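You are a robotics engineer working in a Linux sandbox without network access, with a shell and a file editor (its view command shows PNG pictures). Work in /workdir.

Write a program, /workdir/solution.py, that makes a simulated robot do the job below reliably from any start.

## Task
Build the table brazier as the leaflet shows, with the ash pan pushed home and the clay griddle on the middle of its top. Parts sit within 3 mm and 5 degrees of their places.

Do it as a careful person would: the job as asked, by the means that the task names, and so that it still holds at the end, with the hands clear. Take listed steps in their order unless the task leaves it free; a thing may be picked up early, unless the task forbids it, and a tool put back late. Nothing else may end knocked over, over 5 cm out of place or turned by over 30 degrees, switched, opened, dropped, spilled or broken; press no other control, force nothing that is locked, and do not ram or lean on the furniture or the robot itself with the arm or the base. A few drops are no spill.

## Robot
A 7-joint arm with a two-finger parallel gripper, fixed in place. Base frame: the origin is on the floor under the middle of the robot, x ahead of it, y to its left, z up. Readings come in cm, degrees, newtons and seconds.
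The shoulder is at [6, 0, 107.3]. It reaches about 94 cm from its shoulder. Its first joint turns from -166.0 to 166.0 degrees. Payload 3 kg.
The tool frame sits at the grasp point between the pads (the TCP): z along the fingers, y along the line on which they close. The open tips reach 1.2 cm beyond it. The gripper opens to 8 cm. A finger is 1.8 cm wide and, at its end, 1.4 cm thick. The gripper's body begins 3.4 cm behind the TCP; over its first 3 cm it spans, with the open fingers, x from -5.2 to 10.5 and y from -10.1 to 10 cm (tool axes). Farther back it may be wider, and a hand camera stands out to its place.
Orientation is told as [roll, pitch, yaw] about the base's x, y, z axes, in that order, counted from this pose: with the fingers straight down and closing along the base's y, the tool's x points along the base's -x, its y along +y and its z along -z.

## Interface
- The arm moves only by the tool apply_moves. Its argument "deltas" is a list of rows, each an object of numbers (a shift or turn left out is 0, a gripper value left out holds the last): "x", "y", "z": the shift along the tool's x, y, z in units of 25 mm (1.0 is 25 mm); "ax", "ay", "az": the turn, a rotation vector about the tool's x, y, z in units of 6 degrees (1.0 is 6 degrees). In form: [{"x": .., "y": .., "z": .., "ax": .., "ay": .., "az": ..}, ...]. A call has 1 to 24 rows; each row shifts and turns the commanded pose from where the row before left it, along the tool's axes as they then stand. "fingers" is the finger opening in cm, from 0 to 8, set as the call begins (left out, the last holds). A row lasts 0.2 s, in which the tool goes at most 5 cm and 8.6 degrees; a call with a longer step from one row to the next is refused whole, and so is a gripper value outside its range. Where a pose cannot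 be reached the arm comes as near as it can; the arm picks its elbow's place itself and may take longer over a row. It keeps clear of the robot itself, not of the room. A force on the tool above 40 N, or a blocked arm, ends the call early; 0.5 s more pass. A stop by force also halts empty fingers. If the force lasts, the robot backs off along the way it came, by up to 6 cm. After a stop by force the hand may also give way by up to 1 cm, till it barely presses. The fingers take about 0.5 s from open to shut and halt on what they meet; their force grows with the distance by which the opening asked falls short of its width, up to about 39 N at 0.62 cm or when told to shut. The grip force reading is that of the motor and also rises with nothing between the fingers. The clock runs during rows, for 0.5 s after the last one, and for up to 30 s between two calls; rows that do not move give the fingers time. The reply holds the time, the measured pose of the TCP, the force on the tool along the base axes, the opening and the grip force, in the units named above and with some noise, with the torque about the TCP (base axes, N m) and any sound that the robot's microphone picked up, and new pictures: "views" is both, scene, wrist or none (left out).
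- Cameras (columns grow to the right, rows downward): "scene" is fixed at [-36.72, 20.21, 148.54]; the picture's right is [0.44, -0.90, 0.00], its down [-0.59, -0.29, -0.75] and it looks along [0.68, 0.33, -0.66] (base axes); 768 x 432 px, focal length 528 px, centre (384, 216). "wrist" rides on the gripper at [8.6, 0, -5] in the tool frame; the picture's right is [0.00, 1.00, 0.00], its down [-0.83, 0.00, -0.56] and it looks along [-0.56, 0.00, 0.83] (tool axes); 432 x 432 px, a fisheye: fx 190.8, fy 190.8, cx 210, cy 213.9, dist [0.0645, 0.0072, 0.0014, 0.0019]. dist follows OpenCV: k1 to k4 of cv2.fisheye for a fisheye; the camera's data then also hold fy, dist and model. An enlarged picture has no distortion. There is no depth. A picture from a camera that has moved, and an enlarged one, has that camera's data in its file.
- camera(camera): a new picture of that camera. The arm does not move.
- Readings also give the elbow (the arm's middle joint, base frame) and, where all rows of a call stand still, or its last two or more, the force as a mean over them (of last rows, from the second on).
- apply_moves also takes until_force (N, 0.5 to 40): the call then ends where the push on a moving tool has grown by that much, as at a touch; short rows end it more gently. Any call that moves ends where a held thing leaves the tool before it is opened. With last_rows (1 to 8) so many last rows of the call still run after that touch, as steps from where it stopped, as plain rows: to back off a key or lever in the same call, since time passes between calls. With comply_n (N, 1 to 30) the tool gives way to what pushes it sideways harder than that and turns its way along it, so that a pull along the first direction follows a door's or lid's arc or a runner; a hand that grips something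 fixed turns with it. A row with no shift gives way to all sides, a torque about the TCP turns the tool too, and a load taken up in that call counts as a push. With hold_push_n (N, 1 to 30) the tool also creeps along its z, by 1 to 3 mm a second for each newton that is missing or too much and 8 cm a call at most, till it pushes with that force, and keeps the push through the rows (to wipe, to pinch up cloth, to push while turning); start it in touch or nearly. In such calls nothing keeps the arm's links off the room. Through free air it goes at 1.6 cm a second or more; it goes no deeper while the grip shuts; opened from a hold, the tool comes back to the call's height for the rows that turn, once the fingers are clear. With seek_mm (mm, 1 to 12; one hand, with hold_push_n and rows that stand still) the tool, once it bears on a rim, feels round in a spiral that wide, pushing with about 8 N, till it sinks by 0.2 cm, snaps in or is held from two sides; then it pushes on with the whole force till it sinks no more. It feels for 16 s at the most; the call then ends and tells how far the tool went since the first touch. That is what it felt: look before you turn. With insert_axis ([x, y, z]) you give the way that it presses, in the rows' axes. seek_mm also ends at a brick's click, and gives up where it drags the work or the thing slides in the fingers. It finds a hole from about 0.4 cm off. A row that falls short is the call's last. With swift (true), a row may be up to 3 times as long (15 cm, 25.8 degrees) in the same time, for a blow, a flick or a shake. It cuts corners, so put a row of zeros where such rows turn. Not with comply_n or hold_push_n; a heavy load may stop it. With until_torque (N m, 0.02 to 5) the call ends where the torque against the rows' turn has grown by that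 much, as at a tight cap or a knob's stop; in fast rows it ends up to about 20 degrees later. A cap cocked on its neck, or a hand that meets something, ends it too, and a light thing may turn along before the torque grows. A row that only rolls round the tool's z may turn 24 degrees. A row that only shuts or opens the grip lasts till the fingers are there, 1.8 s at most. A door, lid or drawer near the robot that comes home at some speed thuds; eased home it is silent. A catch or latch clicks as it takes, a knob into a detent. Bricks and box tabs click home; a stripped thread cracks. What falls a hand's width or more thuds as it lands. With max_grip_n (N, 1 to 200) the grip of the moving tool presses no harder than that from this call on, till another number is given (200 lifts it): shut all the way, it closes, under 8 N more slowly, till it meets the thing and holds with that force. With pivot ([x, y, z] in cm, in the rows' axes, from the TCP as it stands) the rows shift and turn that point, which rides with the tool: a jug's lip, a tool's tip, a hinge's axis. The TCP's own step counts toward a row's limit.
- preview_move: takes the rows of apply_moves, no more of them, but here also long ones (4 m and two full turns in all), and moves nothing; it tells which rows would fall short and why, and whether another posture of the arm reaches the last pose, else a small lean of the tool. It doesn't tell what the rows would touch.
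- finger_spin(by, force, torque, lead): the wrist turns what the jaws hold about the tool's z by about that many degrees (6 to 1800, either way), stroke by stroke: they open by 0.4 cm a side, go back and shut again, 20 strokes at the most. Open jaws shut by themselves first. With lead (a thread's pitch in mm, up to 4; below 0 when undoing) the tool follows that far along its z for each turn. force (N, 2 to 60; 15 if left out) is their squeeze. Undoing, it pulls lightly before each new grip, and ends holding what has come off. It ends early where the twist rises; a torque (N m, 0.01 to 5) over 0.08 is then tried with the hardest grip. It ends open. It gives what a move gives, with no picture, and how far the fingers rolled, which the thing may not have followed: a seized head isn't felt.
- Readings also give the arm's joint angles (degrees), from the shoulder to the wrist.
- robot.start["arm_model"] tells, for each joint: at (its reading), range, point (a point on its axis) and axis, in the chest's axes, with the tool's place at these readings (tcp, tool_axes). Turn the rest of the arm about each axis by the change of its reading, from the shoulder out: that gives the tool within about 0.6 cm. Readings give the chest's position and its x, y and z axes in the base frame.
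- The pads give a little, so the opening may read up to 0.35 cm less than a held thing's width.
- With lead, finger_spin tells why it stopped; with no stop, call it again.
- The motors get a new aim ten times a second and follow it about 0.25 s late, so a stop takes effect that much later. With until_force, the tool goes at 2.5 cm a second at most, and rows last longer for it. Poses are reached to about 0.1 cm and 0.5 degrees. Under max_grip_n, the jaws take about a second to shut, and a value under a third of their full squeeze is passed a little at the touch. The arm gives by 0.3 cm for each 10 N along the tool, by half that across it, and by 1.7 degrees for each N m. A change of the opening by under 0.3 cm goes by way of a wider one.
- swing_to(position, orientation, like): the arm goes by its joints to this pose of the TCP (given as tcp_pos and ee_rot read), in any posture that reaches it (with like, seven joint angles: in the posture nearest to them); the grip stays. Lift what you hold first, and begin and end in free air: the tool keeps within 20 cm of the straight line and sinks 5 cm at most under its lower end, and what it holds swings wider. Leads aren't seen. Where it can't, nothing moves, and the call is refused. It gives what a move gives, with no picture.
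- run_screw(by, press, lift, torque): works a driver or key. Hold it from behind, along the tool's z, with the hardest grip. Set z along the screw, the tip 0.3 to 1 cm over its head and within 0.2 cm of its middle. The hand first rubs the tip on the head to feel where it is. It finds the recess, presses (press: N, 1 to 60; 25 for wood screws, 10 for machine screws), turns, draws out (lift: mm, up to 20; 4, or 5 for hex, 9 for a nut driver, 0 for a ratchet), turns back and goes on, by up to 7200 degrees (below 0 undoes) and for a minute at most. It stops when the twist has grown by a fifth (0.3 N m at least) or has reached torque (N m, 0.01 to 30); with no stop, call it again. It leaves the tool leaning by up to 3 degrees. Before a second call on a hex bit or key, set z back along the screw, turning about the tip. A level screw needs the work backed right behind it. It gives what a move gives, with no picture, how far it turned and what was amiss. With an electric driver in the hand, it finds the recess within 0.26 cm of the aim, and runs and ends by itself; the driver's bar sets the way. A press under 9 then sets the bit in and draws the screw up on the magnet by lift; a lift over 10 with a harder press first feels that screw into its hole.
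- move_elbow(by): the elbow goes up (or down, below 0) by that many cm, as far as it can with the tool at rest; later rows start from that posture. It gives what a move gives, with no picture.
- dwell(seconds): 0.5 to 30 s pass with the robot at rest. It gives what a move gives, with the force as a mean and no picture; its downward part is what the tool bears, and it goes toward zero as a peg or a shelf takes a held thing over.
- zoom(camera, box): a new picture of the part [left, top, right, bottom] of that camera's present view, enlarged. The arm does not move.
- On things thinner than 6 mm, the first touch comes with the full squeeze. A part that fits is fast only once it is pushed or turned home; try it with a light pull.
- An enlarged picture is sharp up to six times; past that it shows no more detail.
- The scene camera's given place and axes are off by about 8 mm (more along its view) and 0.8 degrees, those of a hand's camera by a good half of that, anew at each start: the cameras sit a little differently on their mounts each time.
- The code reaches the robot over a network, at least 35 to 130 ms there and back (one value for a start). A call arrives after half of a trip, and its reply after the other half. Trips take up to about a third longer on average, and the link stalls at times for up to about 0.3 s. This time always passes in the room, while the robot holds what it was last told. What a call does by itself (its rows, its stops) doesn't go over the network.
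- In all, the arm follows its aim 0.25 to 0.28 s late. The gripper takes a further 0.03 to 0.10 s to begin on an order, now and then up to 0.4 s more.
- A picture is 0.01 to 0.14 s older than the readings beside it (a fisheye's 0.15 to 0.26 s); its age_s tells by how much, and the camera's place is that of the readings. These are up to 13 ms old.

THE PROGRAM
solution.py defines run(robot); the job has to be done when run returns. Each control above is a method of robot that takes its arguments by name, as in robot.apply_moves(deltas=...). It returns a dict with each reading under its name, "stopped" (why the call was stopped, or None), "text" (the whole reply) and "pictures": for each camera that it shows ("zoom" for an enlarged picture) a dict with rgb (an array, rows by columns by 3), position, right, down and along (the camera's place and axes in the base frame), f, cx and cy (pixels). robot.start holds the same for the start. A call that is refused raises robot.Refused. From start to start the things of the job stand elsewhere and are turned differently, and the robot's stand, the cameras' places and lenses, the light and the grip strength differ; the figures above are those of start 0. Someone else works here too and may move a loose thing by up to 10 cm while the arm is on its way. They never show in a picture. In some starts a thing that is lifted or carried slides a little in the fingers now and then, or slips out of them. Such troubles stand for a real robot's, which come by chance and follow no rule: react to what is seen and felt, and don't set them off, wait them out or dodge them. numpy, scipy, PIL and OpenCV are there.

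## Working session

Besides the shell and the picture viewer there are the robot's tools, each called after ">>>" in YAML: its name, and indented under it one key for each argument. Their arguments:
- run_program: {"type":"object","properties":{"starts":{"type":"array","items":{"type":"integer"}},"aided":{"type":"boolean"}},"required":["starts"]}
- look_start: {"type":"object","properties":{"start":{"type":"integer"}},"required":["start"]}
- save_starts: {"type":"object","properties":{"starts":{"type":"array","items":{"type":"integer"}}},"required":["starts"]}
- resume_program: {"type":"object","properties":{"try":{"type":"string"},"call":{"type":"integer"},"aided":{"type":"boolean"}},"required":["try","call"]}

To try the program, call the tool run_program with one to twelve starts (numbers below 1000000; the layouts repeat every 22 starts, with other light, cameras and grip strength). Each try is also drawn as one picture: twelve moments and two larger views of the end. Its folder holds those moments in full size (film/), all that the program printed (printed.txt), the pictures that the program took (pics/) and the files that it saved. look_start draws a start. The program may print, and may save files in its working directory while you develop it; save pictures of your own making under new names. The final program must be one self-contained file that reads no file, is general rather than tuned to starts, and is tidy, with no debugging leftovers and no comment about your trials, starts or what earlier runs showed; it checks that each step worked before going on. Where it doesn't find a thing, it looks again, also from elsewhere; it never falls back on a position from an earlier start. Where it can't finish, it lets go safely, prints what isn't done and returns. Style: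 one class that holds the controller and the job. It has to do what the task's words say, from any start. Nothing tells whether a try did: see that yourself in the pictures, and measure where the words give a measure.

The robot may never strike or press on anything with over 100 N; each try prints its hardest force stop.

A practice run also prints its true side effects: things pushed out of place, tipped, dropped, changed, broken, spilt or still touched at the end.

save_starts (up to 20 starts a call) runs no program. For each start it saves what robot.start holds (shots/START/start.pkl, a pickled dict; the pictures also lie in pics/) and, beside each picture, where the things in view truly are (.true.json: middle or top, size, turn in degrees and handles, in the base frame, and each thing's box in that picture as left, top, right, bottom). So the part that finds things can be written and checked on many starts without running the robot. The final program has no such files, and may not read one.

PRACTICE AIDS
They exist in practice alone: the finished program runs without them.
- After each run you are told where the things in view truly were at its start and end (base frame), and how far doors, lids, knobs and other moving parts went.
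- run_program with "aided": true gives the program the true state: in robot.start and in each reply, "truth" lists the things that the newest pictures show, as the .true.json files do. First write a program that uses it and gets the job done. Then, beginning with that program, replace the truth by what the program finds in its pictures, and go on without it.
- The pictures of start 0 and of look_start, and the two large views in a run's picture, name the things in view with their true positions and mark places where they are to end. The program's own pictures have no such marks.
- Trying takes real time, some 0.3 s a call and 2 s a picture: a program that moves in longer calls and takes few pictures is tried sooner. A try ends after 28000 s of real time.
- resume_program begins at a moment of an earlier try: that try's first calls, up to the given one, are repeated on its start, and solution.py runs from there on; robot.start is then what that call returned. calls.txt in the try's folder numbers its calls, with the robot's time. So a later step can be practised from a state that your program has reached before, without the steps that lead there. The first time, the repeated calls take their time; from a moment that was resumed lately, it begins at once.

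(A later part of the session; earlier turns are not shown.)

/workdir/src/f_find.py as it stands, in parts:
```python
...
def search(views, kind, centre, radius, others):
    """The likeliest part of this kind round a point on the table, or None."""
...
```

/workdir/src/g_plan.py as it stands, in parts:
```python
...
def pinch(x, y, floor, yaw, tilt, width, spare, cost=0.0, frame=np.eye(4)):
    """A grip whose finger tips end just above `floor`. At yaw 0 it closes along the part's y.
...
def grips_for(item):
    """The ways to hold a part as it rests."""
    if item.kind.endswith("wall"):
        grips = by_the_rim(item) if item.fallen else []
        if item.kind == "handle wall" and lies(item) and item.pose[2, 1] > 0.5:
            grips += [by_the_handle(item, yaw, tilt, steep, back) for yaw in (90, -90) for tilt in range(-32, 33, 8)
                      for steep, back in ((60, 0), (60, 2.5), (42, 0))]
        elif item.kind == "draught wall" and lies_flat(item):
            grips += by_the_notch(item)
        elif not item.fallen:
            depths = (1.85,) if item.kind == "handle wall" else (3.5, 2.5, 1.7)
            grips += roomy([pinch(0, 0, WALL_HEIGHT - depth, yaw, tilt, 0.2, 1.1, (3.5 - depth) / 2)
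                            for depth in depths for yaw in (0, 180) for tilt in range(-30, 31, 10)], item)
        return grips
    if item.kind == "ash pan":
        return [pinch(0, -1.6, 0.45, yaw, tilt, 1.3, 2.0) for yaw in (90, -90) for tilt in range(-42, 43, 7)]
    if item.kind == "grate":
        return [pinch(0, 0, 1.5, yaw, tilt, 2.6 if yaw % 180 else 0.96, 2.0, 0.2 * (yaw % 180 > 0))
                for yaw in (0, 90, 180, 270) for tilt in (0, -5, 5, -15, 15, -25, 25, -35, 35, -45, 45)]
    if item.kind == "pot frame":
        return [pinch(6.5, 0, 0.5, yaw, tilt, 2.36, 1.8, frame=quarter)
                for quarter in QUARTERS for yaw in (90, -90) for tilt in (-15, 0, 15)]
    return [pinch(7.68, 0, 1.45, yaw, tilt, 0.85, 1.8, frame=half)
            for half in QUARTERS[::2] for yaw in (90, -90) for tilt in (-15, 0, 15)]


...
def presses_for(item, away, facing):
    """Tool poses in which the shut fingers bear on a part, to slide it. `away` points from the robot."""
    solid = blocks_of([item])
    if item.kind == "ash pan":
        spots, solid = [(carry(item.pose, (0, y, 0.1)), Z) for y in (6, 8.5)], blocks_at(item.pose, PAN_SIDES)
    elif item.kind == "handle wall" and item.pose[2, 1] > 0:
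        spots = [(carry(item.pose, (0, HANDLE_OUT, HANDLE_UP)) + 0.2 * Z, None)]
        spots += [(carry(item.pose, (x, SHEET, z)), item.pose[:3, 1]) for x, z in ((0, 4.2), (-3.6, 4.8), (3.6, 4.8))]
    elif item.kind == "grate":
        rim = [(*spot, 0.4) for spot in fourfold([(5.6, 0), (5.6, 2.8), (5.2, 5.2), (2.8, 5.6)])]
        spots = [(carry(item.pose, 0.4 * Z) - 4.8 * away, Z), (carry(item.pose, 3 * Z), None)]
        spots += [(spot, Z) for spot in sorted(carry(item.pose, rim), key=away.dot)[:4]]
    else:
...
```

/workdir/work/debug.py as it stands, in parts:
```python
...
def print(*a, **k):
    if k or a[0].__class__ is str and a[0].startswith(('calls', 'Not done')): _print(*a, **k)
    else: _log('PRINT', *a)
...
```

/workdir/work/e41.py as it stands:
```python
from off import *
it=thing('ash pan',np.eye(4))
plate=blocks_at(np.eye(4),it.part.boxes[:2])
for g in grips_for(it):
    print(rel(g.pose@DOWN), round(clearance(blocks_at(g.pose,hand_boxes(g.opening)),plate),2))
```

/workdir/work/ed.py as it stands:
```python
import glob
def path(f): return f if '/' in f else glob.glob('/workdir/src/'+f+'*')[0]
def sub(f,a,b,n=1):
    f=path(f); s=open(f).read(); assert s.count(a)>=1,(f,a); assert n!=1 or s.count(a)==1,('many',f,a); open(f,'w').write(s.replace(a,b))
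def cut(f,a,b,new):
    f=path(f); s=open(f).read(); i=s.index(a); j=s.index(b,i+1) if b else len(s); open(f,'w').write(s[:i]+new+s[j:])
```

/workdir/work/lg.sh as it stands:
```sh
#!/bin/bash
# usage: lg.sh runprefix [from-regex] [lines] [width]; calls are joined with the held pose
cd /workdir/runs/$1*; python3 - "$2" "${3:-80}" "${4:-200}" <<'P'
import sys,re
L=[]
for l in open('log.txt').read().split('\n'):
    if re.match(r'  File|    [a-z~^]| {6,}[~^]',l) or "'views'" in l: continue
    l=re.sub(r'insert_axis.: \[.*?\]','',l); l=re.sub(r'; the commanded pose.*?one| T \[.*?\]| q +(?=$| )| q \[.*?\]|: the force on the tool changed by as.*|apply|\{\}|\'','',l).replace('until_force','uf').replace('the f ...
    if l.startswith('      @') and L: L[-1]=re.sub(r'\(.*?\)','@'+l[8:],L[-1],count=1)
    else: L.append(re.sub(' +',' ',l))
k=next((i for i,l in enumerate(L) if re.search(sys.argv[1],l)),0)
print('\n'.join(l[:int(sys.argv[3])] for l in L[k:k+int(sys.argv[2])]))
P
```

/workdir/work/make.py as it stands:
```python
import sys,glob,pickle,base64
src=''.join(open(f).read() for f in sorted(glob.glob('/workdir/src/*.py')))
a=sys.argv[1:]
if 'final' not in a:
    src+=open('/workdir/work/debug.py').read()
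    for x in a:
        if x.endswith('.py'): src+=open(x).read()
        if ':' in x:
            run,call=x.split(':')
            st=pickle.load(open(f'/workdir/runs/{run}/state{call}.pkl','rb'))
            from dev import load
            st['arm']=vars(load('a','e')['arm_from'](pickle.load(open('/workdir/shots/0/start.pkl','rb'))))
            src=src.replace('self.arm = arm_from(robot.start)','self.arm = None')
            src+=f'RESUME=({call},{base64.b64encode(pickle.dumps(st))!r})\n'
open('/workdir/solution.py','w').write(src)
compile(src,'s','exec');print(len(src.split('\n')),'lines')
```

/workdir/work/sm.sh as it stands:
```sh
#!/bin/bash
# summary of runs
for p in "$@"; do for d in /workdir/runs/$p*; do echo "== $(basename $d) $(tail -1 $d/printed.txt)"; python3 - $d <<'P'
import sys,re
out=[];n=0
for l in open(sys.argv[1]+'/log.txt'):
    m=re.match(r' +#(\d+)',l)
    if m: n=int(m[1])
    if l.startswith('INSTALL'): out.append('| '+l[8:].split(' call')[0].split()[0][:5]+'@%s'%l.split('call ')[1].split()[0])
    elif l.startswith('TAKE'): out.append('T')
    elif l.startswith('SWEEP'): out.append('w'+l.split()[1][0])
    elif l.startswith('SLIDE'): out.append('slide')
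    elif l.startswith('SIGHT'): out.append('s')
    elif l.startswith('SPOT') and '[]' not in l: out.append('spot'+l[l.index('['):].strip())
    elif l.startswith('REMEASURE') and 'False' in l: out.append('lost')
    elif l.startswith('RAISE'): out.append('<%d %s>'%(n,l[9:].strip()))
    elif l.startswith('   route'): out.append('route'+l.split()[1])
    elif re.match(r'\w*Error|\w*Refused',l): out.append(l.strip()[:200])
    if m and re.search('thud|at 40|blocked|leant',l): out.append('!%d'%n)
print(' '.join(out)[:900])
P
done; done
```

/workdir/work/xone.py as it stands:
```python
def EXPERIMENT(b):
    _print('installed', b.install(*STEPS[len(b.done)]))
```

```bash
cd /workdir/work && grep -h -A9 "^TAKE ash pan.* -0.0 14.0" /workdir/runs/0[6-9]*/log.txt | grep -c RAISE; cat > p3.py <<'E'
from ed import *
sub('g','''        return [pinch(0, -1.6, 0.45, yaw, tilt, 1.3, 2.0) for yaw in (90, -90) for tilt in range(-42, 43, 7)]''',
'''        return [pinch(0, -1.6, 0.45, 90 * side, tilt * side, 1.3, 2.0) for side in (1, -1) for tilt in range(-42, 15, 7)]''')
sub('g','''(0, y, 0.1)), Z) for y in (6, 8.5)]''','''(0, y, 0.5)), Z) for y in (6, 8.5)]''')
E
python3 p3.py; awk 'length>120' ../src/*.py; python3 make.py >/dev/null; python3 e41.py | awk '{print $NF}' | tr '\n' ' '
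for k in "grate" "handle wall" "draught" "pierced"; do echo; echo $k; python3 - "$k" <<'P'
import glob,re,sys
out=[]
for f in sorted(glob.glob('/workdir/runs/0[89]*/log.txt')):
    L=open(f).read().split('\n')
    for i,l in enumerate(L):
        if l.startswith('SLIDE '+sys.argv[1]):
            z=float(re.search(r'\((\S+) (\S+) (\S+)',l)[3])
            for m in L[i+1:i+12]:
                if "until_force': 4" in m:
                    out.append(round(float(re.search(r'\((\S+) (\S+) (\S+) \|',m)[3])-z,2)); break
                if m.startswith('RAISE'): break
out.sort(); print(len(out), out[:4], out[len(out)//2:len(out)//2+1], out[-8:])
P
done; grep -h "^RAISE" /workdir/runs/0[89]*/log.txt | sed 's/RAISE in [a-z_]* //' | sort | uniq -c | sort -rn
```

```text
1
        return [pinch(0, -1.6, 0.45, 90 * side, tilt * side, 1.3, 2.0) for side in (1, -1) for tilt in range(-42, 15, 7)]
0.14 0.16 0.19 0.24 0.3 0.38 0.33 0.08 -0.17 0.14 0.16 0.19 0.24 0.3 0.38 0.33 0.08 -0.17 
grate
85 [-0.3, 0.0, 0.01, 0.01] [0.07] [0.12, 0.12, 0.12, 0.12, 0.14, 0.15, 0.15, 0.15]

handle wall
98 [-0.06, -0.04, -0.04, -0.03] [0.03] [0.13, 0.13, 0.14, 0.14, 0.15, 0.17, 0.18, 0.18]

draught
0 [] [] []

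pierced
0 [] [] []
     29 the handle wall slipped out of the fingers
     13 the ash pan is no longer where it was
     10 the arm did not arrive
      7 the griddle slipped out of the fingers
      7 the grate slipped out of the fingers
      7 something came up with the handle wall
      5 the pot frame slipped out of the fingers
      5 the pot frame is nowhere to be seen
      5 the pierced wall is nowhere to be seen
      5 the grate is no longer where it was
      4 the pot frame is no longer where it was
      4 the griddle is no longer where it was
      3 the pierced wall is no longer where it was
      3 the ash pan slipped out of the fingers
      2 the pierced wall slipped out of the fingers
      2 the hand met something on the way to the ash pan
      2 the fingers did not get the pot frame
      2 the fingers did not come to bear on the ash pan
      1 the pot frame does not go in
      1 the griddle does not come to rest where it should
      1 the grate does not come to rest where it should
      1 the fingers did not get the grate
      1 the ash pan does not go through the notch
      1 the arm was stopped on its way (stopped in row 1: the held thing left the tool; the commanded pose is now the measured one)
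```

```bash
cd /workdir/work && cat > p4.py <<'E'
from ed import *
sub('g','''        return [pinch(0, -1.6, 0.45, 90 * side, tilt * side, 1.3, 2.0) for side in (1, -1) for tilt in range(-42, 15, 7)]''',
'''        return [pinch(0, -1.6, 0.45, 90 * side, tilt * side, 1.3, 2.0)
                for side in (1, -1) for tilt in range(-42, 15, 7)]''')
E
python3 p4.py; awk 'length>120' ../src/*.py; for f in $(grep -l "^TAKE ash pan.* -0.0 14.0" /workdir/runs/0[6-9]*/log.txt); do grep -A9 "^TAKE ash pan.* -0.0 14.0" $f | grep RAISE | sed "s|^|$f |"; done; grep -l "did not arrive" /workdir/runs/0[89]*/log.txt; ./lg.sh 094_start654 'INSTALL gri' 50 150 | grep -v '^ BASE' | sed -n 9,42p; python3 make.py 093_start649:161 xone.py
```

```text
/workdir/runs/091_start630/log.txt RAISE in take the ash pan is no longer where it was
/workdir/runs/085_start592/log.txt
/workdir/runs/087_start594/log.txt
 #275 t570.0 7 {uf: 5} (-18.95 -3.22 2.91 | -0.0 14.9 157.3) F [0.1, 0.5, -0.1] w 2.68 0.1 
 #276 t571.6 4 {fingers: 0.0} (-18.95 -3.22 2.93 | -0.0 14.9 157.2) F [-0.04, 0.12, -0.02] w 0.99 31.6
 #277 t573.6 7 {uf: 15} @(-21.89 -10.46 3.06 | -0.0 -0.1 67.3) F [-0.7, 0.0, -0.9] w 0.99 32.3 
 #278 t574.8 3 (-18.95 -3.24 5.93 | -0.2 14.9 157.3) F [-0.1, -0.09, -2.6] w 0.99 32.0
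SIGHT griddle base (0.00 -0.00 0.00 | 0.0 0.0 -0.0) item (-21.69 -10.50 3.14 | -0.4 -0.7 68.1) from grip (0.11 0.03 -0.05 | 0.7 0.4 -0.6) [0.82/176] d
 #280 t580.9 18 (7.80 0.23 16.74 | 0.5 14.7 89.5) F [-1.2, -0.2, -2.2] w 0.97 31.8 
SIGHT griddle base (-0.03 -0.09 0.00 | -0.0 -0.0 0.6) item (0.00 0.01 13.26 | 1.1 -0.2 -0.1) from grip (-0.06 0.06 0.65 | 1.2 -0.9 -1.0) [0.75/194, 0.
 #284 t590.9 1 {uf: 6} @(0.05 -0.03 13.54 | 0.1 0.0 -0.0) F [-0.2, 0.4, -3.8] w 0.97 32.5
 #285 t591.8 1 {uf: 6} @(0.07 -0.01 13.51 | 0.1 0.0 -0.0) F [-0.6, -0.2, -2.9] w 0.97 32.3
 #286 t592.6 1 {uf: 6} @(-0.04 0.04 13.53 | 0.1 0.0 -0.0) F [0.6, -0.3, -2.1] w 0.97 31.8
 #287 t594.9 11 {uf: 4} @(-0.05 0.04 13.05 | 0.1 0.1 -0.0) F [-0.5, -0.2, -1.0] w 0.97 32.9 STOP 9
 #288 t596.3 3 {fingers: 2.65} (7.77 0.32 16.47 | 1.0 15.7 89.0) F [-0.11, -0.09, -0.23] w 2.66 0.0
 #289 t599.3 5 {uf: 10} (7.76 0.49 22.13 | 1.0 15.7 89.0) F [-0.2, -0.4, 0.0] w 2.66 0.2
ROUND call 289
 #290 t603.5 15 (2.44 -0.48 27.40 | 0.0 9.9 -16.4) F [0.3, 0.0, 0.5] w 2.66 0.1 
REMEASURE griddle True (-0.19 -0.03 13.04 | -0.1 -0.1 -0.3) change (-0.19 -0.03 0.04 | -0.1 -0.1 -0.3) d048_re_griddle
 #293 t607.3 10 (-3.24 -3.22 26.83 | -0.2 -19.9 44.6) F [0.7, -0.4, 0.6] w 2.66 0.1 
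REMEASURE griddle True (-0.25 0.01 13.07 | -0.1 0.2 -0.4) change (-0.06 0.04 0.03 | 0.1 0.3 -0.2) d049_re_griddle
TAKE griddle (-7.68 0.00 2.60 | 0.0 -0.0 -90.0) open 2.65 scoop 0 short 0.0
 #296 t617.5 24 {fingers: 2.65} (-6.53 -0.28 22.80 | 0.8 4.6 -132.5) F [-0.8, 0.7, -0.5] w 2.66 0.1 
 #297 t619.3 6 {fingers: 2.65} (-7.83 0.23 21.60 | 0.1 0.3 -90.2) F [-0.2, -0.3, -0.8] w 2.66 0.1
REMEASURE griddle True (-0.25 0.01 13.07 | -0.1 0.1 -0.3) change (-0.00 0.00 -0.00 | -0.0 -0.1 0.2) d050_re_griddle
 #300 t622.4 3 {uf: 6} (-7.91 0.18 18.33 | -0.1 -0.2 -90.4) F [-0.2, -0.4, -0.6] w 2.66 0.0
 #301 t624.4 7 {uf: 5} (-7.91 0.06 15.57 | -0.1 -0.2 -90.4) F [-0.2, -0.2, -0.2] w 2.66 0.0 
 #302 t626.0 4 {fingers: 0.0} (-7.90 0.11 15.55 | -0.1 -0.2 -90.4) F [0.19, 0.1, 0.42] w 0.98 32.0
 #303 t627.2 3 {uf: 15} @(-0.32 -0.10 14.20 | -0.1 0.5 -0.4) F [0.4, 0.8, -2.6] w 0.98 32.4
 #304 t628.5 3 (-7.95 0.01 16.72 | -0.4 -0.2 -90.4) F [0.09, 0.2, -2.45] w 0.98 32.5
SIGHT griddle base (0.00 0.00 0.00 | -0.0 0.0 -0.0) item (-0.31 -0.08 14.18 | 0.1 0.8 0.6) from grip (-0.12 0.05 -0.19 | 0.4 0.3 -0.9) [0.78/170] d051
 #306 t631.1 2 (-7.72 0.20 16.64 | 0.6 -0.2 -90.9) F [0.2, -0.7, -1.8] w 0.98 32.2
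SIGHT griddle base (-0.11 0.00 -0.00 | -0.0 -0.0 -0.0) item (0.18 -0.02 14.17 | -0.1 -0.5 -0.2) from grip (-0.10 0.12 -0.05 | -0.0 0.1 -0.6) [0.70/171
 #310 t641.8 2 {uf: 6} @(0.04 0.08 13.48 | -0.1 -0.1 0.3) F [-0.3, 0.2, -2.3] w 0.98 32.1
 #311 t642.6 1 {uf: 6} @(0.02 0.08 13.49 | -0.1 -0.1 0.3) F [-0.3, -0.1, -1.9] w 0.98 31.9
 #312 t643.4 1 {uf: 6} @(-0.02 -0.01 13.45 | -0.1 -0.1 0.3) F [0.2, 0.1, -2.9] w 0.98 32.1
 #313 t645.8 10 {uf: 4} @(-0.05 -0.03 13.03 | -0.2 -0.1 0.3) F [-0.8, 0.8, -2.3] w 0.98 32.4 STOP 9
2373 lines
```

>>> resume_program:
  try: "093_start649"
  call: 161

```text
start 649: the program ran to its end; ended at 432 s after 53 calls; force stops 0; side effects: none; picture: runs/095_start649/film.png
truly, at the start (base frame, cm): pierced wall middle [52.1, 34.1, 79.3], turned -3.0 degrees; handle wall middle [52.3, 37.4, 79.3], turned -3.0 degrees; handle wall middle [53.0, 56.4, 75.5], turned 153.0 degrees; draught wall middle [51.9, 30.8, 79.3], turned -3.0 degrees; ash pan middle [68.2, 36.7, 75.7], turned 169.0 degrees; fire grate middle [70.0, 58.6, 75.5], turned 15.0 degrees; pot frame middle [13.1, 56.8, 75.0], turned -5.0 degrees; clay griddle middle [9.9, 35.7, 75.5], turned -25.0 degrees; brazier base middle [33.5, 44.1, 79.9], turned 0.0 degrees; brazier leaflet middle [36.5, 75.4, 87.3], turned 0.0 degrees; wall rack middle [52.3, 36.9, 75.1], turned -3.0 degrees; ring bracket middle [-11.1, 47.6, 75.7], turned 4.0 degrees
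truly, at the end (base frame, cm): pierced wall middle [33.5, 52.0, 80.3], turned 0.0 degrees; handle wall middle [40.3, 45.6, 80.3], turned -90.0 degrees; handle wall middle [26.8, 45.5, 80.3], turned 90.0 degrees; draught wall middle [33.6, 39.0, 80.3], turned 0.0 degrees; ash pan middle [33.6, 43.5, 77.5], turned 0.0 degrees; fire grate middle [70.0, 58.6, 75.5], turned 15.0 degrees; pot frame middle [13.1, 56.8, 75.0], turned -5.0 degrees; clay griddle middle [9.9, 35.7, 75.5], turned -25.0 degrees; brazier base middle [33.5, 44.2, 79.9], turned 0.0 degrees; wall rack middle [52.3, 36.9, 75.1], turned -3.0 degrees; brazier leaflet middle [36.5, 75.4, 87.3], turned 0.0 degrees
installed True
calls 214 t 431.9 real 78 cpu 14
```

```bash
cd /workdir/work && ./sm.sh 095 | cut -c1-200; rm -rf src_bak16 && cp -r ../src src_bak16 && python3 make.py final && cd .. && (python3 -m pyflakes solution.py 2>&1 | head); grep -n -i -E "open\(|pickle|truth|debug|imwrite|start [0-9]|layout|trial|TODO|print\(" solution.py; awk 'length>120' solution.py | wc -l; grep -c "^class " solution.py; python3 - <<'E'
import ast,re
s=open('/workdir/solution.py').read(); t=ast.parse(s)
names=[n.name for n in ast.walk(t) if isinstance(n,ast.FunctionDef)]
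for n in t.body:
    if isinstance(n,ast.Assign):
        names+=[x.id for tg in n.targets for x in ast.walk(tg) if isinstance(x,ast.Name)]
print('unused:',[n for n in names if len(re.findall(r'\b'+n+r'\b',s))<2])
E
```

```text
== 095_start649 calls 214 t 431.9 real 78 cpu 14
| ash@162 slide T s s
2251 lines
python3.13: No module named pyflakes
1216:def trials(kind):
1270:def footprint(outline, things):
1962:        for number, offset in enumerate(trials(item.kind)):
2073:            print(mishap)
2206:            print(mishap)
2215:        self.ground = footprint(self.ground, self.things)
2226:        self.ground = footprint([], self.things)
2237:                print(mishap)
2246:            print("Not done:", ", ".join(kind for kind, _ in STEPS[len(self.done):]))
0
1
unused: ['run', '__init__']
```

```bash
cd /workdir; wc -l solution.py; python3 -c "import ast;ast.parse(open('solution.py').read());print('ok')"; ls runs | tail -3
```

```text
2250 solution.py
ok
094_start663
094_start664
095_start649
```

>>> run_program:
  starts: [665,666,667,668,669,670,671,672,673,674,675,676]

```text
start 665: the program ran to its end; ended at 694 s after 334 calls; force stops 0; side effects: none; picture: runs/096_start665/film.png
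truly, at the start (base frame, cm): pierced wall middle [58.8, 4.4, 79.3], turned -44.0 degrees; handle wall middle [61.1, 6.7, 79.3], turned -44.0 degrees; handle wall middle [72.7, 18.9, 75.5], turned -99.0 degrees; draught wall middle [56.5, 2.0, 79.3], turned -44.0 degrees; ash pan middle [74.0, -3.1, 75.7], turned -36.0 degrees; fire grate middle [87.8, 8.9, 75.5], turned 143.0 degrees; pot frame middle [44.9, 50.6, 75.0], turned -45.0 degrees; clay griddle middle [33.2, 36.1, 75.5], turned -25.0 degrees; brazier base middle [51.4, 25.2, 79.9], turned -45.0 degrees; wall rack middle [60.8, 6.4, 75.1], turned -44.0 degrees
truly, at the end (base frame, cm): handle wall middle [57.1, 21.4, 80.3], turned -135.0 degrees; draught wall middle [47.8, 21.5, 80.3], turned -45.0 degrees; ash pan middle [50.8, 24.7, 77.5], turned -45.0 degrees; fire grate middle [52.3, 26.3, 81.1], turned 135.0 degrees; pot frame middle [52.3, 26.2, 85.9], turned -45.0 degrees; clay griddle middle [52.3, 26.2, 88.5], turned -46.0 degrees; brazier base middle [51.4, 25.2, 79.9], turned -45.0 degrees; wall rack middle [60.7, 6.4, 75.1], turned -44.0 degrees; brazier leaflet middle [75.6, 45.2, 87.3], turned -45.0 degrees
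the handle wall slipped out of the fingers
the handle wall slipped out of the fingers
the grate slipped out of the fingers

start 666: the program ran to its end; ended at 668 s after 333 calls; force stops 0; side effects: none; picture: runs/096_start666/film.png
truly, at the start (base frame, cm): pierced wall middle [51.8, 37.6, 79.3], turned -7.0 degrees; handle wall middle [65.8, 49.1, 75.5], turned -162.0 degrees; handle wall middle [51.4, 52.7, 75.6], turned 128.0 degrees; draught wall middle [51.4, 34.3, 79.3], turned -7.0 degrees; ash pan middle [70.3, 34.0, 75.7], turned -28.0 degrees; fire grate middle [69.3, 62.4, 75.5], turned 69.0 degrees; pot frame middle [11.0, 57.5, 75.0], turned 0.0 degrees; clay griddle middle [11.5, 38.1, 75.5], turned 166.0 degrees; wall rack middle [52.1, 40.3, 75.1], turned -7.0 degrees
truly, at the end (base frame, cm): handle wall middle [26.9, 45.5, 80.3], turned 90.0 degrees; handle wall middle [40.5, 45.5, 80.3], turned -90.0 degrees; draught wall middle [33.6, 38.9, 80.3], turned 0.0 degrees; ash pan middle [33.8, 43.4, 77.5], turned 0.0 degrees; fire grate middle [33.5, 45.5, 81.1], turned 0.0 degrees; pot frame middle [33.7, 45.4, 85.9], turned 0.0 degrees; clay griddle middle [33.8, 45.4, 88.5], turned -178.0 degrees; brazier base middle [33.6, 44.1, 79.9], turned 0.0 degrees; wall rack middle [51.8, 40.5, 75.1], turned -5.0 degrees; brazier leaflet middle [36.5, 75.4, 87.3], turned 0.0 degrees

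start 667: the program ran to its end; ended at 640 s after 313 calls; force stops 0; side effects: none; picture: runs/096_start667/film.png
truly, at the start (base frame, cm): pierced wall middle [48.1, 34.1, 79.3], turned -2.0 degrees; handle wall middle [45.5, 57.2, 75.5], turned -50.0 degrees; handle wall middle [48.3, 41.9, 79.3], turned -2.0 degrees; draught wall middle [48.0, 30.8, 79.3], turned -2.0 degrees; ash pan middle [63.4, 39.7, 75.7], turned -1.0 degrees; fire grate middle [62.6, 58.2, 75.5], turned 82.0 degrees; pot frame middle [6.0, 57.5, 75.0], turned 0.0 degrees; clay griddle middle [8.0, 39.0, 75.5], turned 20.0 degrees; wall rack middle [48.2, 36.9, 75.1], turned -2.0 degrees; brazier base middle [28.5, 44.1, 79.9], turned 0.0 degrees
truly, at the end (base frame, cm): handle wall middle [21.8, 45.5, 80.3], turned 90.0 degrees; handle wall middle [35.2, 45.4, 80.3], turned -90.0 degrees; draught wall middle [28.4, 38.9, 80.3], turned 0.0 degrees; ash pan middle [28.6, 43.4, 77.5], turned 0.0 degrees; fire grate middle [28.5, 45.5, 81.1], turned 0.0 degrees; pot frame middle [28.4, 45.5, 85.9], turned 0.0 degrees; clay griddle middle [28.5, 45.4, 88.5], turned 1.0 degrees; brazier base middle [28.5, 44.1, 79.9], turned 0.0 degrees; brazier leaflet middle [31.5, 75.4, 87.3], turned 0.0 degrees; wall rack middle [48.2, 36.8, 75.1], turned -2.0 degrees
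the handle wall slipped out of the fingers

start 668: the program ran to its end; ended at 375 s after 135 calls; force stops 0; side effects: none; picture: runs/096_start668/film.png
truly, at the start (base frame, cm): pierced wall middle [46.6, 36.6, 79.3], turned 2.0 degrees; handle wall middle [42.8, 56.7, 75.9], turned 88.0 degrees; handle wall middle [48.7, 52.0, 76.0], turned -111.0 degrees; draught wall middle [46.8, 33.3, 79.3], turned 2.0 degrees; ash pan middle [64.5, 46.7, 75.7], turned 12.0 degrees; fire grate middle [63.3, 64.9, 75.5], turned 92.0 degrees; pot frame middle [6.2, 55.9, 75.0], turned 178.0 degrees; clay griddle middle [8.0, 37.1, 75.5], turned 175.0 degrees; brazier base middle [28.5, 44.1, 79.9], turned 0.0 degrees; hinge fork middle [-15.7, 37.5, 76.8], turned 0.0 degrees; ring bracket middle [-16.1, 47.6, 75.7], turned 4.0 degrees; wall rack middle [46.5, 39.4, 75.1], turned 2.0 degrees; brazier leaflet middle [31.5, 75.4, 87.3], turned 0.0 degrees
truly, at the end (base frame, cm): pierced wall middle [28.4, 52.1, 80.3], turned 0.0 degrees; handle wall middle [44.2, 56.3, 75.9], turned 86.0 degrees; handle wall middle [50.0, 51.4, 76.0], turned -113.0 degrees; draught wall middle [47.1, 32.8, 79.3], turned 1.0 degrees; ash pan middle [64.5, 46.7, 75.7], turned 12.0 degrees; fire grate middle [63.3, 64.9, 75.5], turned 92.0 degrees; pot frame middle [6.2, 55.9, 75.0], turned 178.0 degrees; clay griddle middle [8.0, 37.1, 75.5], turned 175.0 degrees; wall rack middle [47.0, 38.8, 75.1], turned 1.0 degrees; brazier base middle [28.5, 44.2, 79.9], turned 0.0 degrees; brazier leaflet middle [31.5, 75.4, 87.3], turned 0.0 degrees
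the handle wall slipped out of the fingers
the handle wall slipped out of the fingers
the handle wall slipped out of the fingers
the handle wall slipped out of the fingers
the handle wall slipped out of the fingers
Not done: handle wall, handle wall, draught wall, ash pan, grate, pot frame, griddle

start 669: the program ran to its end; ended at 659 s after 341 calls; force stops 0; side effects: none; picture: runs/096_start669/film.png
truly, at the start (base frame, cm): pierced wall middle [41.3, 39.5, 79.3], turned 1.0 degrees; handle wall middle [40.9, 59.4, 75.5], turned 157.0 degrees; handle wall middle [41.3, 47.4, 79.3], turned 1.0 degrees; draught wall middle [41.4, 36.2, 79.3], turned 1.0 degrees; ash pan middle [58.5, 45.9, 75.7], turned 10.0 degrees; fire grate middle [59.1, 63.5, 75.5], turned 9.0 degrees; pot frame middle [1.0, 62.5, 75.0], turned 0.0 degrees; clay griddle middle [4.8, 43.1, 75.5], turned 87.0 degrees; hinge fork middle [-20.7, 42.5, 76.8], turned 0.0 degrees; ring bracket middle [-21.1, 52.6, 75.7], turned 4.0 degrees; column sleeve middle [-30.0, 43.5, 77.7], turned 0.0 degrees; brazier base middle [23.5, 49.1, 79.9], turned 0.0 degrees; hinge pin middle [-40.0, 40.7, 74.9], turned 0.0 degrees
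truly, at the end (base frame, cm): handle wall middle [30.2, 50.6, 80.3], turned -90.0 degrees; draught wall middle [23.5, 44.0, 80.3], turned 0.0 degrees; ash pan middle [23.4, 48.5, 77.5], turned 0.0 degrees; fire grate middle [23.6, 50.6, 81.1], turned 0.0 degrees; pot frame middle [23.4, 50.6, 85.9], turned 0.0 degrees; clay griddle middle [23.5, 50.7, 88.5], turned -1.0 degrees; brazier base middle [23.4, 49.2, 79.9], turned 0.0 degrees; wall rack middle [41.3, 42.4, 75.1], turned 0.0 degrees; brazier leaflet middle [26.5, 80.4, 87.3], turned 0.0 degrees
the fingers did not get the griddle

start 670: the program ran to its end; ended at 604 s after 300 calls; force stops 0; side effects: none; picture: runs/096_start670/film.png
truly, at the start (base frame, cm): pierced wall middle [54.8, 1.5, 79.3], turned -34.0 degrees; handle wall middle [75.9, 11.4, 75.5], turned 148.0 degrees; handle wall middle [59.2, 8.0, 79.3], turned -34.0 degrees; draught wall middle [52.9, -1.2, 79.3], turned -34.0 degrees; ash pan middle [70.1, -6.2, 75.7], turned -45.0 degrees; fire grate middle [92.7, 16.0, 75.5], turned -52.0 degrees; pot frame middle [41.4, 47.0, 75.0], turned -45.0 degrees; clay griddle middle [25.8, 35.6, 75.5], turned -122.0 degrees; wall rack middle [56.4, 3.8, 75.1], turned -34.0 degrees; brazier base middle [47.8, 21.7, 79.9], turned -45.0 degrees
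truly, at the end (base frame, cm): handle wall middle [44.1, 27.5, 80.3], turned 45.0 degrees; draught wall middle [44.2, 18.1, 80.3], turned -45.0 degrees; ash pan middle [47.5, 21.1, 77.5], turned -45.0 degrees; fire grate middle [48.8, 22.6, 81.1], turned -45.0 degrees; pot frame middle [48.9, 22.7, 85.9], turned -45.0 degrees; clay griddle middle [48.8, 22.8, 88.5], turned -46.0 degrees; brazier base middle [47.9, 21.7, 79.9], turned -45.0 degrees; wall rack middle [56.4, 3.9, 75.1], turned -34.0 degrees; brazier leaflet middle [72.3, 41.5, 87.3], turned -45.0 degrees

start 671: the program ran to its end; ended at 597 s after 323 calls; force stops 0; side effects: none; picture: runs/096_start671/film.png
truly, at the start (base frame, cm): pierced wall middle [52.1, 34.1, 79.3], turned -3.0 degrees; handle wall middle [52.3, 37.4, 79.3], turned -3.0 degrees; handle wall middle [53.1, 56.4, 75.5], turned 153.0 degrees; draught wall middle [51.9, 30.8, 79.3], turned -3.0 degrees; ash pan middle [68.2, 36.7, 75.7], turned 169.0 degrees; fire grate middle [70.0, 58.6, 75.5], turned 15.0 degrees; pot frame middle [13.2, 56.8, 75.0], turned -5.0 degrees; clay griddle middle [9.9, 35.7, 75.5], turned -25.0 degrees; wall rack middle [52.3, 36.9, 75.1], turned -3.0 degrees; brazier base middle [33.5, 44.1, 79.9], turned 0.0 degrees
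truly, at the end (base frame, cm): handle wall middle [40.3, 45.4, 80.3], turned -90.0 degrees; handle wall middle [26.8, 45.5, 80.3], turned 90.0 degrees; draught wall middle [33.6, 38.9, 80.3], turned 0.0 degrees; ash pan middle [33.5, 43.4, 77.5], turned 0.0 degrees; fire grate middle [33.6, 45.4, 81.1], turned 0.0 degrees; pot frame middle [33.6, 45.4, 85.9], turned 0.0 degrees; clay griddle middle [33.6, 45.5, 88.5], turned 1.0 degrees; brazier base middle [33.6, 44.1, 79.9], turned 0.0 degrees; wall rack middle [52.3, 36.8, 75.1], turned -3.0 degrees; brazier leaflet middle [36.5, 75.4, 87.3], turned 0.0 degrees

start 672: the program ran to its end; ended at 611 s after 303 calls; force stops 0; side effects: none; picture: runs/096_start672/film.png
truly, at the start (base frame, cm): pierced wall middle [42.0, 34.8, 79.3], turned 4.0 degrees; handle wall middle [41.6, 54.6, 75.5], turned -169.0 degrees; handle wall middle [41.5, 42.6, 79.3], turned 4.0 degrees; draught wall middle [42.2, 31.5, 79.3], turned 4.0 degrees; ash pan middle [58.8, 38.5, 75.7], turned -25.0 degrees; fire grate middle [58.0, 60.4, 75.5], turned 84.0 degrees; pot frame middle [0.0, 56.8, 75.0], turned -5.0 degrees; clay griddle middle [2.5, 34.5, 75.5], turned 110.0 degrees; brazier base middle [23.5, 44.1, 79.9], turned 0.0 degrees; wall rack middle [41.8, 37.6, 75.1], turned 4.0 degrees; brazier leaflet middle [25.3, 76.0, 87.3], turned -1.0 degrees
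truly, at the end (base frame, cm): handle wall middle [16.6, 45.5, 80.3], turned 90.0 degrees; handle wall middle [30.2, 45.6, 80.3], turned -90.0 degrees; draught wall middle [23.5, 39.0, 80.3], turned 0.0 degrees; ash pan middle [23.4, 43.5, 77.5], turned 0.0 degrees; fire grate middle [23.3, 45.6, 81.1], turned 0.0 degrees; pot frame middle [23.4, 45.6, 85.9], turned 0.0 degrees; clay griddle middle [23.4, 45.5, 88.5], turned -178.0 degrees; brazier base middle [23.5, 44.2, 79.9], turned 0.0 degrees; wall rack middle [41.8, 37.2, 75.1], turned 4.0 degrees; brazier leaflet middle [25.3, 76.0, 87.3], turned -1.0 degrees
the grate slipped out of the fingers

start 673: the program ran to its end; ended at 506 s after 241 calls; force stops 0; side effects: none; picture: runs/096_start673/film.png
truly, at the start (base frame, cm): pierced wall middle [48.6, 39.4, 79.3], turned -3.0 degrees; handle wall middle [48.8, 42.6, 79.3], turned -3.0 degrees; handle wall middle [49.0, 47.2, 79.3], turned -3.0 degrees; draught wall middle [48.5, 36.1, 79.3], turned -3.0 degrees; ash pan middle [64.9, 47.0, 75.7], turned -8.0 degrees; fire grate middle [48.1, 60.4, 75.5], turned 82.0 degrees; pot frame middle [6.0, 62.5, 75.0], turned 0.0 degrees; clay griddle middle [8.0, 44.0, 75.5], turned 20.0 degrees; brazier base middle [28.5, 49.1, 79.9], turned 0.0 degrees; ring bracket middle [-16.1, 52.6, 75.7], turned 4.0 degrees; brazier leaflet middle [31.5, 80.4, 87.3], turned 0.0 degrees; hinge fork middle [-15.7, 42.5, 76.8], turned 0.0 degrees; column sleeve middle [-25.0, 43.5, 77.7], turned 0.0 degrees
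truly, at the end (base frame, cm): handle wall middle [35.2, 50.5, 80.3], turned -90.0 degrees; draught wall middle [28.6, 44.0, 80.3], turned 0.0 degrees; ash pan middle [28.5, 48.4, 77.5], turned 0.0 degrees; fire grate middle [28.5, 50.5, 81.1], turned 0.0 degrees; pot frame middle [28.4, 50.5, 85.9], turned 0.0 degrees; clay griddle middle [28.5, 50.5, 88.5], turned 1.0 degrees; brazier base middle [28.5, 49.1, 79.9], turned 0.0 degrees; wall rack middle [48.8, 42.2, 75.1], turned -3.0 degrees; brazier leaflet middle [31.5, 80.4, 87.3], turned 0.0 degrees

start 674: the program ran to its end; ended at 631 s after 315 calls; force stops 0; side effects: none; picture: runs/096_start674/film.png
truly, at the start (base frame, cm): pierced wall middle [56.9, 37.0, 79.3], turned -6.0 degrees; handle wall middle [57.2, 40.3, 79.3], turned -6.0 degrees; handle wall middle [40.7, 58.7, 75.5], turned -179.0 degrees; draught wall middle [56.6, 33.7, 79.3], turned -6.0 degrees; ash pan middle [72.3, 37.3, 75.7], turned 177.0 degrees; fire grate middle [60.1, 57.7, 75.5], turned 2.0 degrees; pot frame middle [11.0, 57.5, 75.0], turned 0.0 degrees; clay griddle middle [13.0, 39.0, 75.5], turned 20.0 degrees; hinge fork middle [-10.7, 37.5, 76.8], turned 0.0 degrees; ring bracket middle [-11.1, 47.6, 75.7], turned 4.0 degrees; brazier base middle [33.5, 44.1, 79.9], turned 0.0 degrees; column sleeve middle [-20.0, 38.5, 77.7], turned 0.0 degrees
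truly, at the end (base frame, cm): handle wall middle [40.3, 45.5, 80.3], turned -90.0 degrees; handle wall middle [26.8, 45.3, 80.3], turned 90.0 degrees; draught wall middle [33.6, 38.9, 80.3], turned 0.0 degrees; ash pan middle [33.6, 43.3, 77.5], turned 0.0 degrees; fire grate middle [33.6, 45.4, 81.1], turned 1.0 degrees; pot frame middle [33.6, 45.4, 85.9], turned 0.0 degrees; clay griddle middle [33.6, 45.4, 88.5], turned 1.0 degrees; brazier base middle [33.6, 44.1, 79.9], turned 0.0 degrees; brazier leaflet middle [36.5, 75.4, 87.3], turned 0.0 degrees; wall rack middle [57.2, 39.8, 75.1], turned -6.0 degrees

start 675: the program ran to its end; ended at 547 s after 269 calls; force stops 0; side effects: none; picture: runs/096_start675/film.png
truly, at the start (base frame, cm): pierced wall middle [58.3, 7.0, 79.3], turned -52.0 degrees; handle wall middle [60.9, 9.0, 79.3], turned -52.0 degrees; handle wall middle [76.1, 12.4, 75.5], turned -45.0 degrees; draught wall middle [55.7, 5.0, 79.3], turned -52.0 degrees; ash pan middle [72.2, -6.4, 75.7], turned -41.0 degrees; fire grate middle [91.9, 16.8, 75.5], turned -114.0 degrees; pot frame middle [44.9, 50.6, 75.0], turned -45.0 degrees; clay griddle middle [33.3, 35.6, 75.5], turned -25.0 degrees; wall rack middle [60.5, 8.8, 75.1], turned -52.0 degrees; brazier base middle [51.4, 25.2, 79.9], turned -45.0 degrees
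truly, at the end (base frame, cm): handle wall middle [57.0, 21.4, 80.3], turned -135.0 degrees; draught wall middle [47.7, 21.6, 80.3], turned -45.0 degrees; ash pan middle [50.8, 24.8, 77.5], turned -45.0 degrees; fire grate middle [52.3, 26.2, 81.1], turned -45.0 degrees; pot frame middle [52.3, 26.3, 85.9], turned -45.0 degrees; clay griddle middle [52.3, 26.3, 88.5], turned -46.0 degrees; brazier base middle [51.4, 25.2, 79.9], turned -45.0 degrees; wall rack middle [60.5, 8.8, 75.1], turned -52.0 degrees; brazier leaflet middle [75.6, 45.2, 87.3], turned -45.0 degrees

start 676: the program ran to its end; ended at 641 s after 343 calls; force stops 0; side effects: none; picture: runs/096_start676/film.png
truly, at the start (base frame, cm): pierced wall middle [58.9, 5.3, 79.3], turned -35.0 degrees; handle wall middle [60.8, 7.9, 79.3], turned -35.0 degrees; handle wall middle [70.1, 20.1, 75.5], turned -99.0 degrees; draught wall middle [57.0, 2.5, 79.3], turned -35.0 degrees; ash pan middle [72.1, -3.8, 75.7], turned -39.0 degrees; fire grate middle [87.5, 13.4, 75.5], turned -68.0 degrees; pot frame middle [42.8, 52.2, 75.0], turned -44.0 degrees; clay griddle middle [29.5, 34.3, 75.5], turned 22.0 degrees; wall rack middle [60.5, 7.5, 75.1], turned -35.0 degrees; brazier base middle [51.4, 25.2, 79.9], turned -45.0 degrees
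truly, at the end (base frame, cm): handle wall middle [57.2, 21.5, 80.3], turned -135.0 degrees; handle wall middle [47.6, 30.9, 80.3], turned 45.0 degrees; draught wall middle [47.7, 21.5, 80.3], turned -45.0 degrees; ash pan middle [50.8, 24.7, 77.5], turned -45.0 degrees; pot frame middle [52.3, 26.1, 85.9], turned -45.0 degrees; clay griddle middle [52.4, 26.1, 88.5], turned -46.0 degrees; brazier base middle [51.4, 25.2, 79.9], turned -45.0 degrees; wall rack middle [60.5, 7.5, 75.1], turned -35.0 degrees; brazier leaflet middle [75.6, 45.2, 87.3], turned -45.0 degrees
the grate is no longer where it was
the pot frame has slid towards the finger tips
```

```bash
cd /workdir; ls runs | tail -13; for d in runs/096_start*; do echo "== $d"; cat $d/printed.txt | head -12; done
```

```text
095_start649
096_start665
096_start666
096_start667
096_start668
096_start669
096_start670
096_start671
096_start672
096_start673
096_start674
096_start675
096_start676
== runs/096_start665
the handle wall slipped out of the fingers
the handle wall slipped out of the fingers
the grate slipped out of the fingers
== runs/096_start666
== runs/096_start667
the handle wall slipped out of the fingers
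== runs/096_start668
the handle wall slipped out of the fingers
the handle wall slipped out of the fingers
the handle wall slipped out of the fingers
the handle wall slipped out of the fingers
the handle wall slipped out of the fingers
Not done: handle wall, handle wall, draught wall, ash pan, grate, pot frame, griddle
== runs/096_start669
the fingers did not get the griddle
== runs/096_start670
== runs/096_start671
== runs/096_start672
the grate slipped out of the fingers
== runs/096_start673
== runs/096_start674
== runs/096_start675
== runs/096_start676
the grate is no longer where it was
the pot frame has slid towards the finger tips
```

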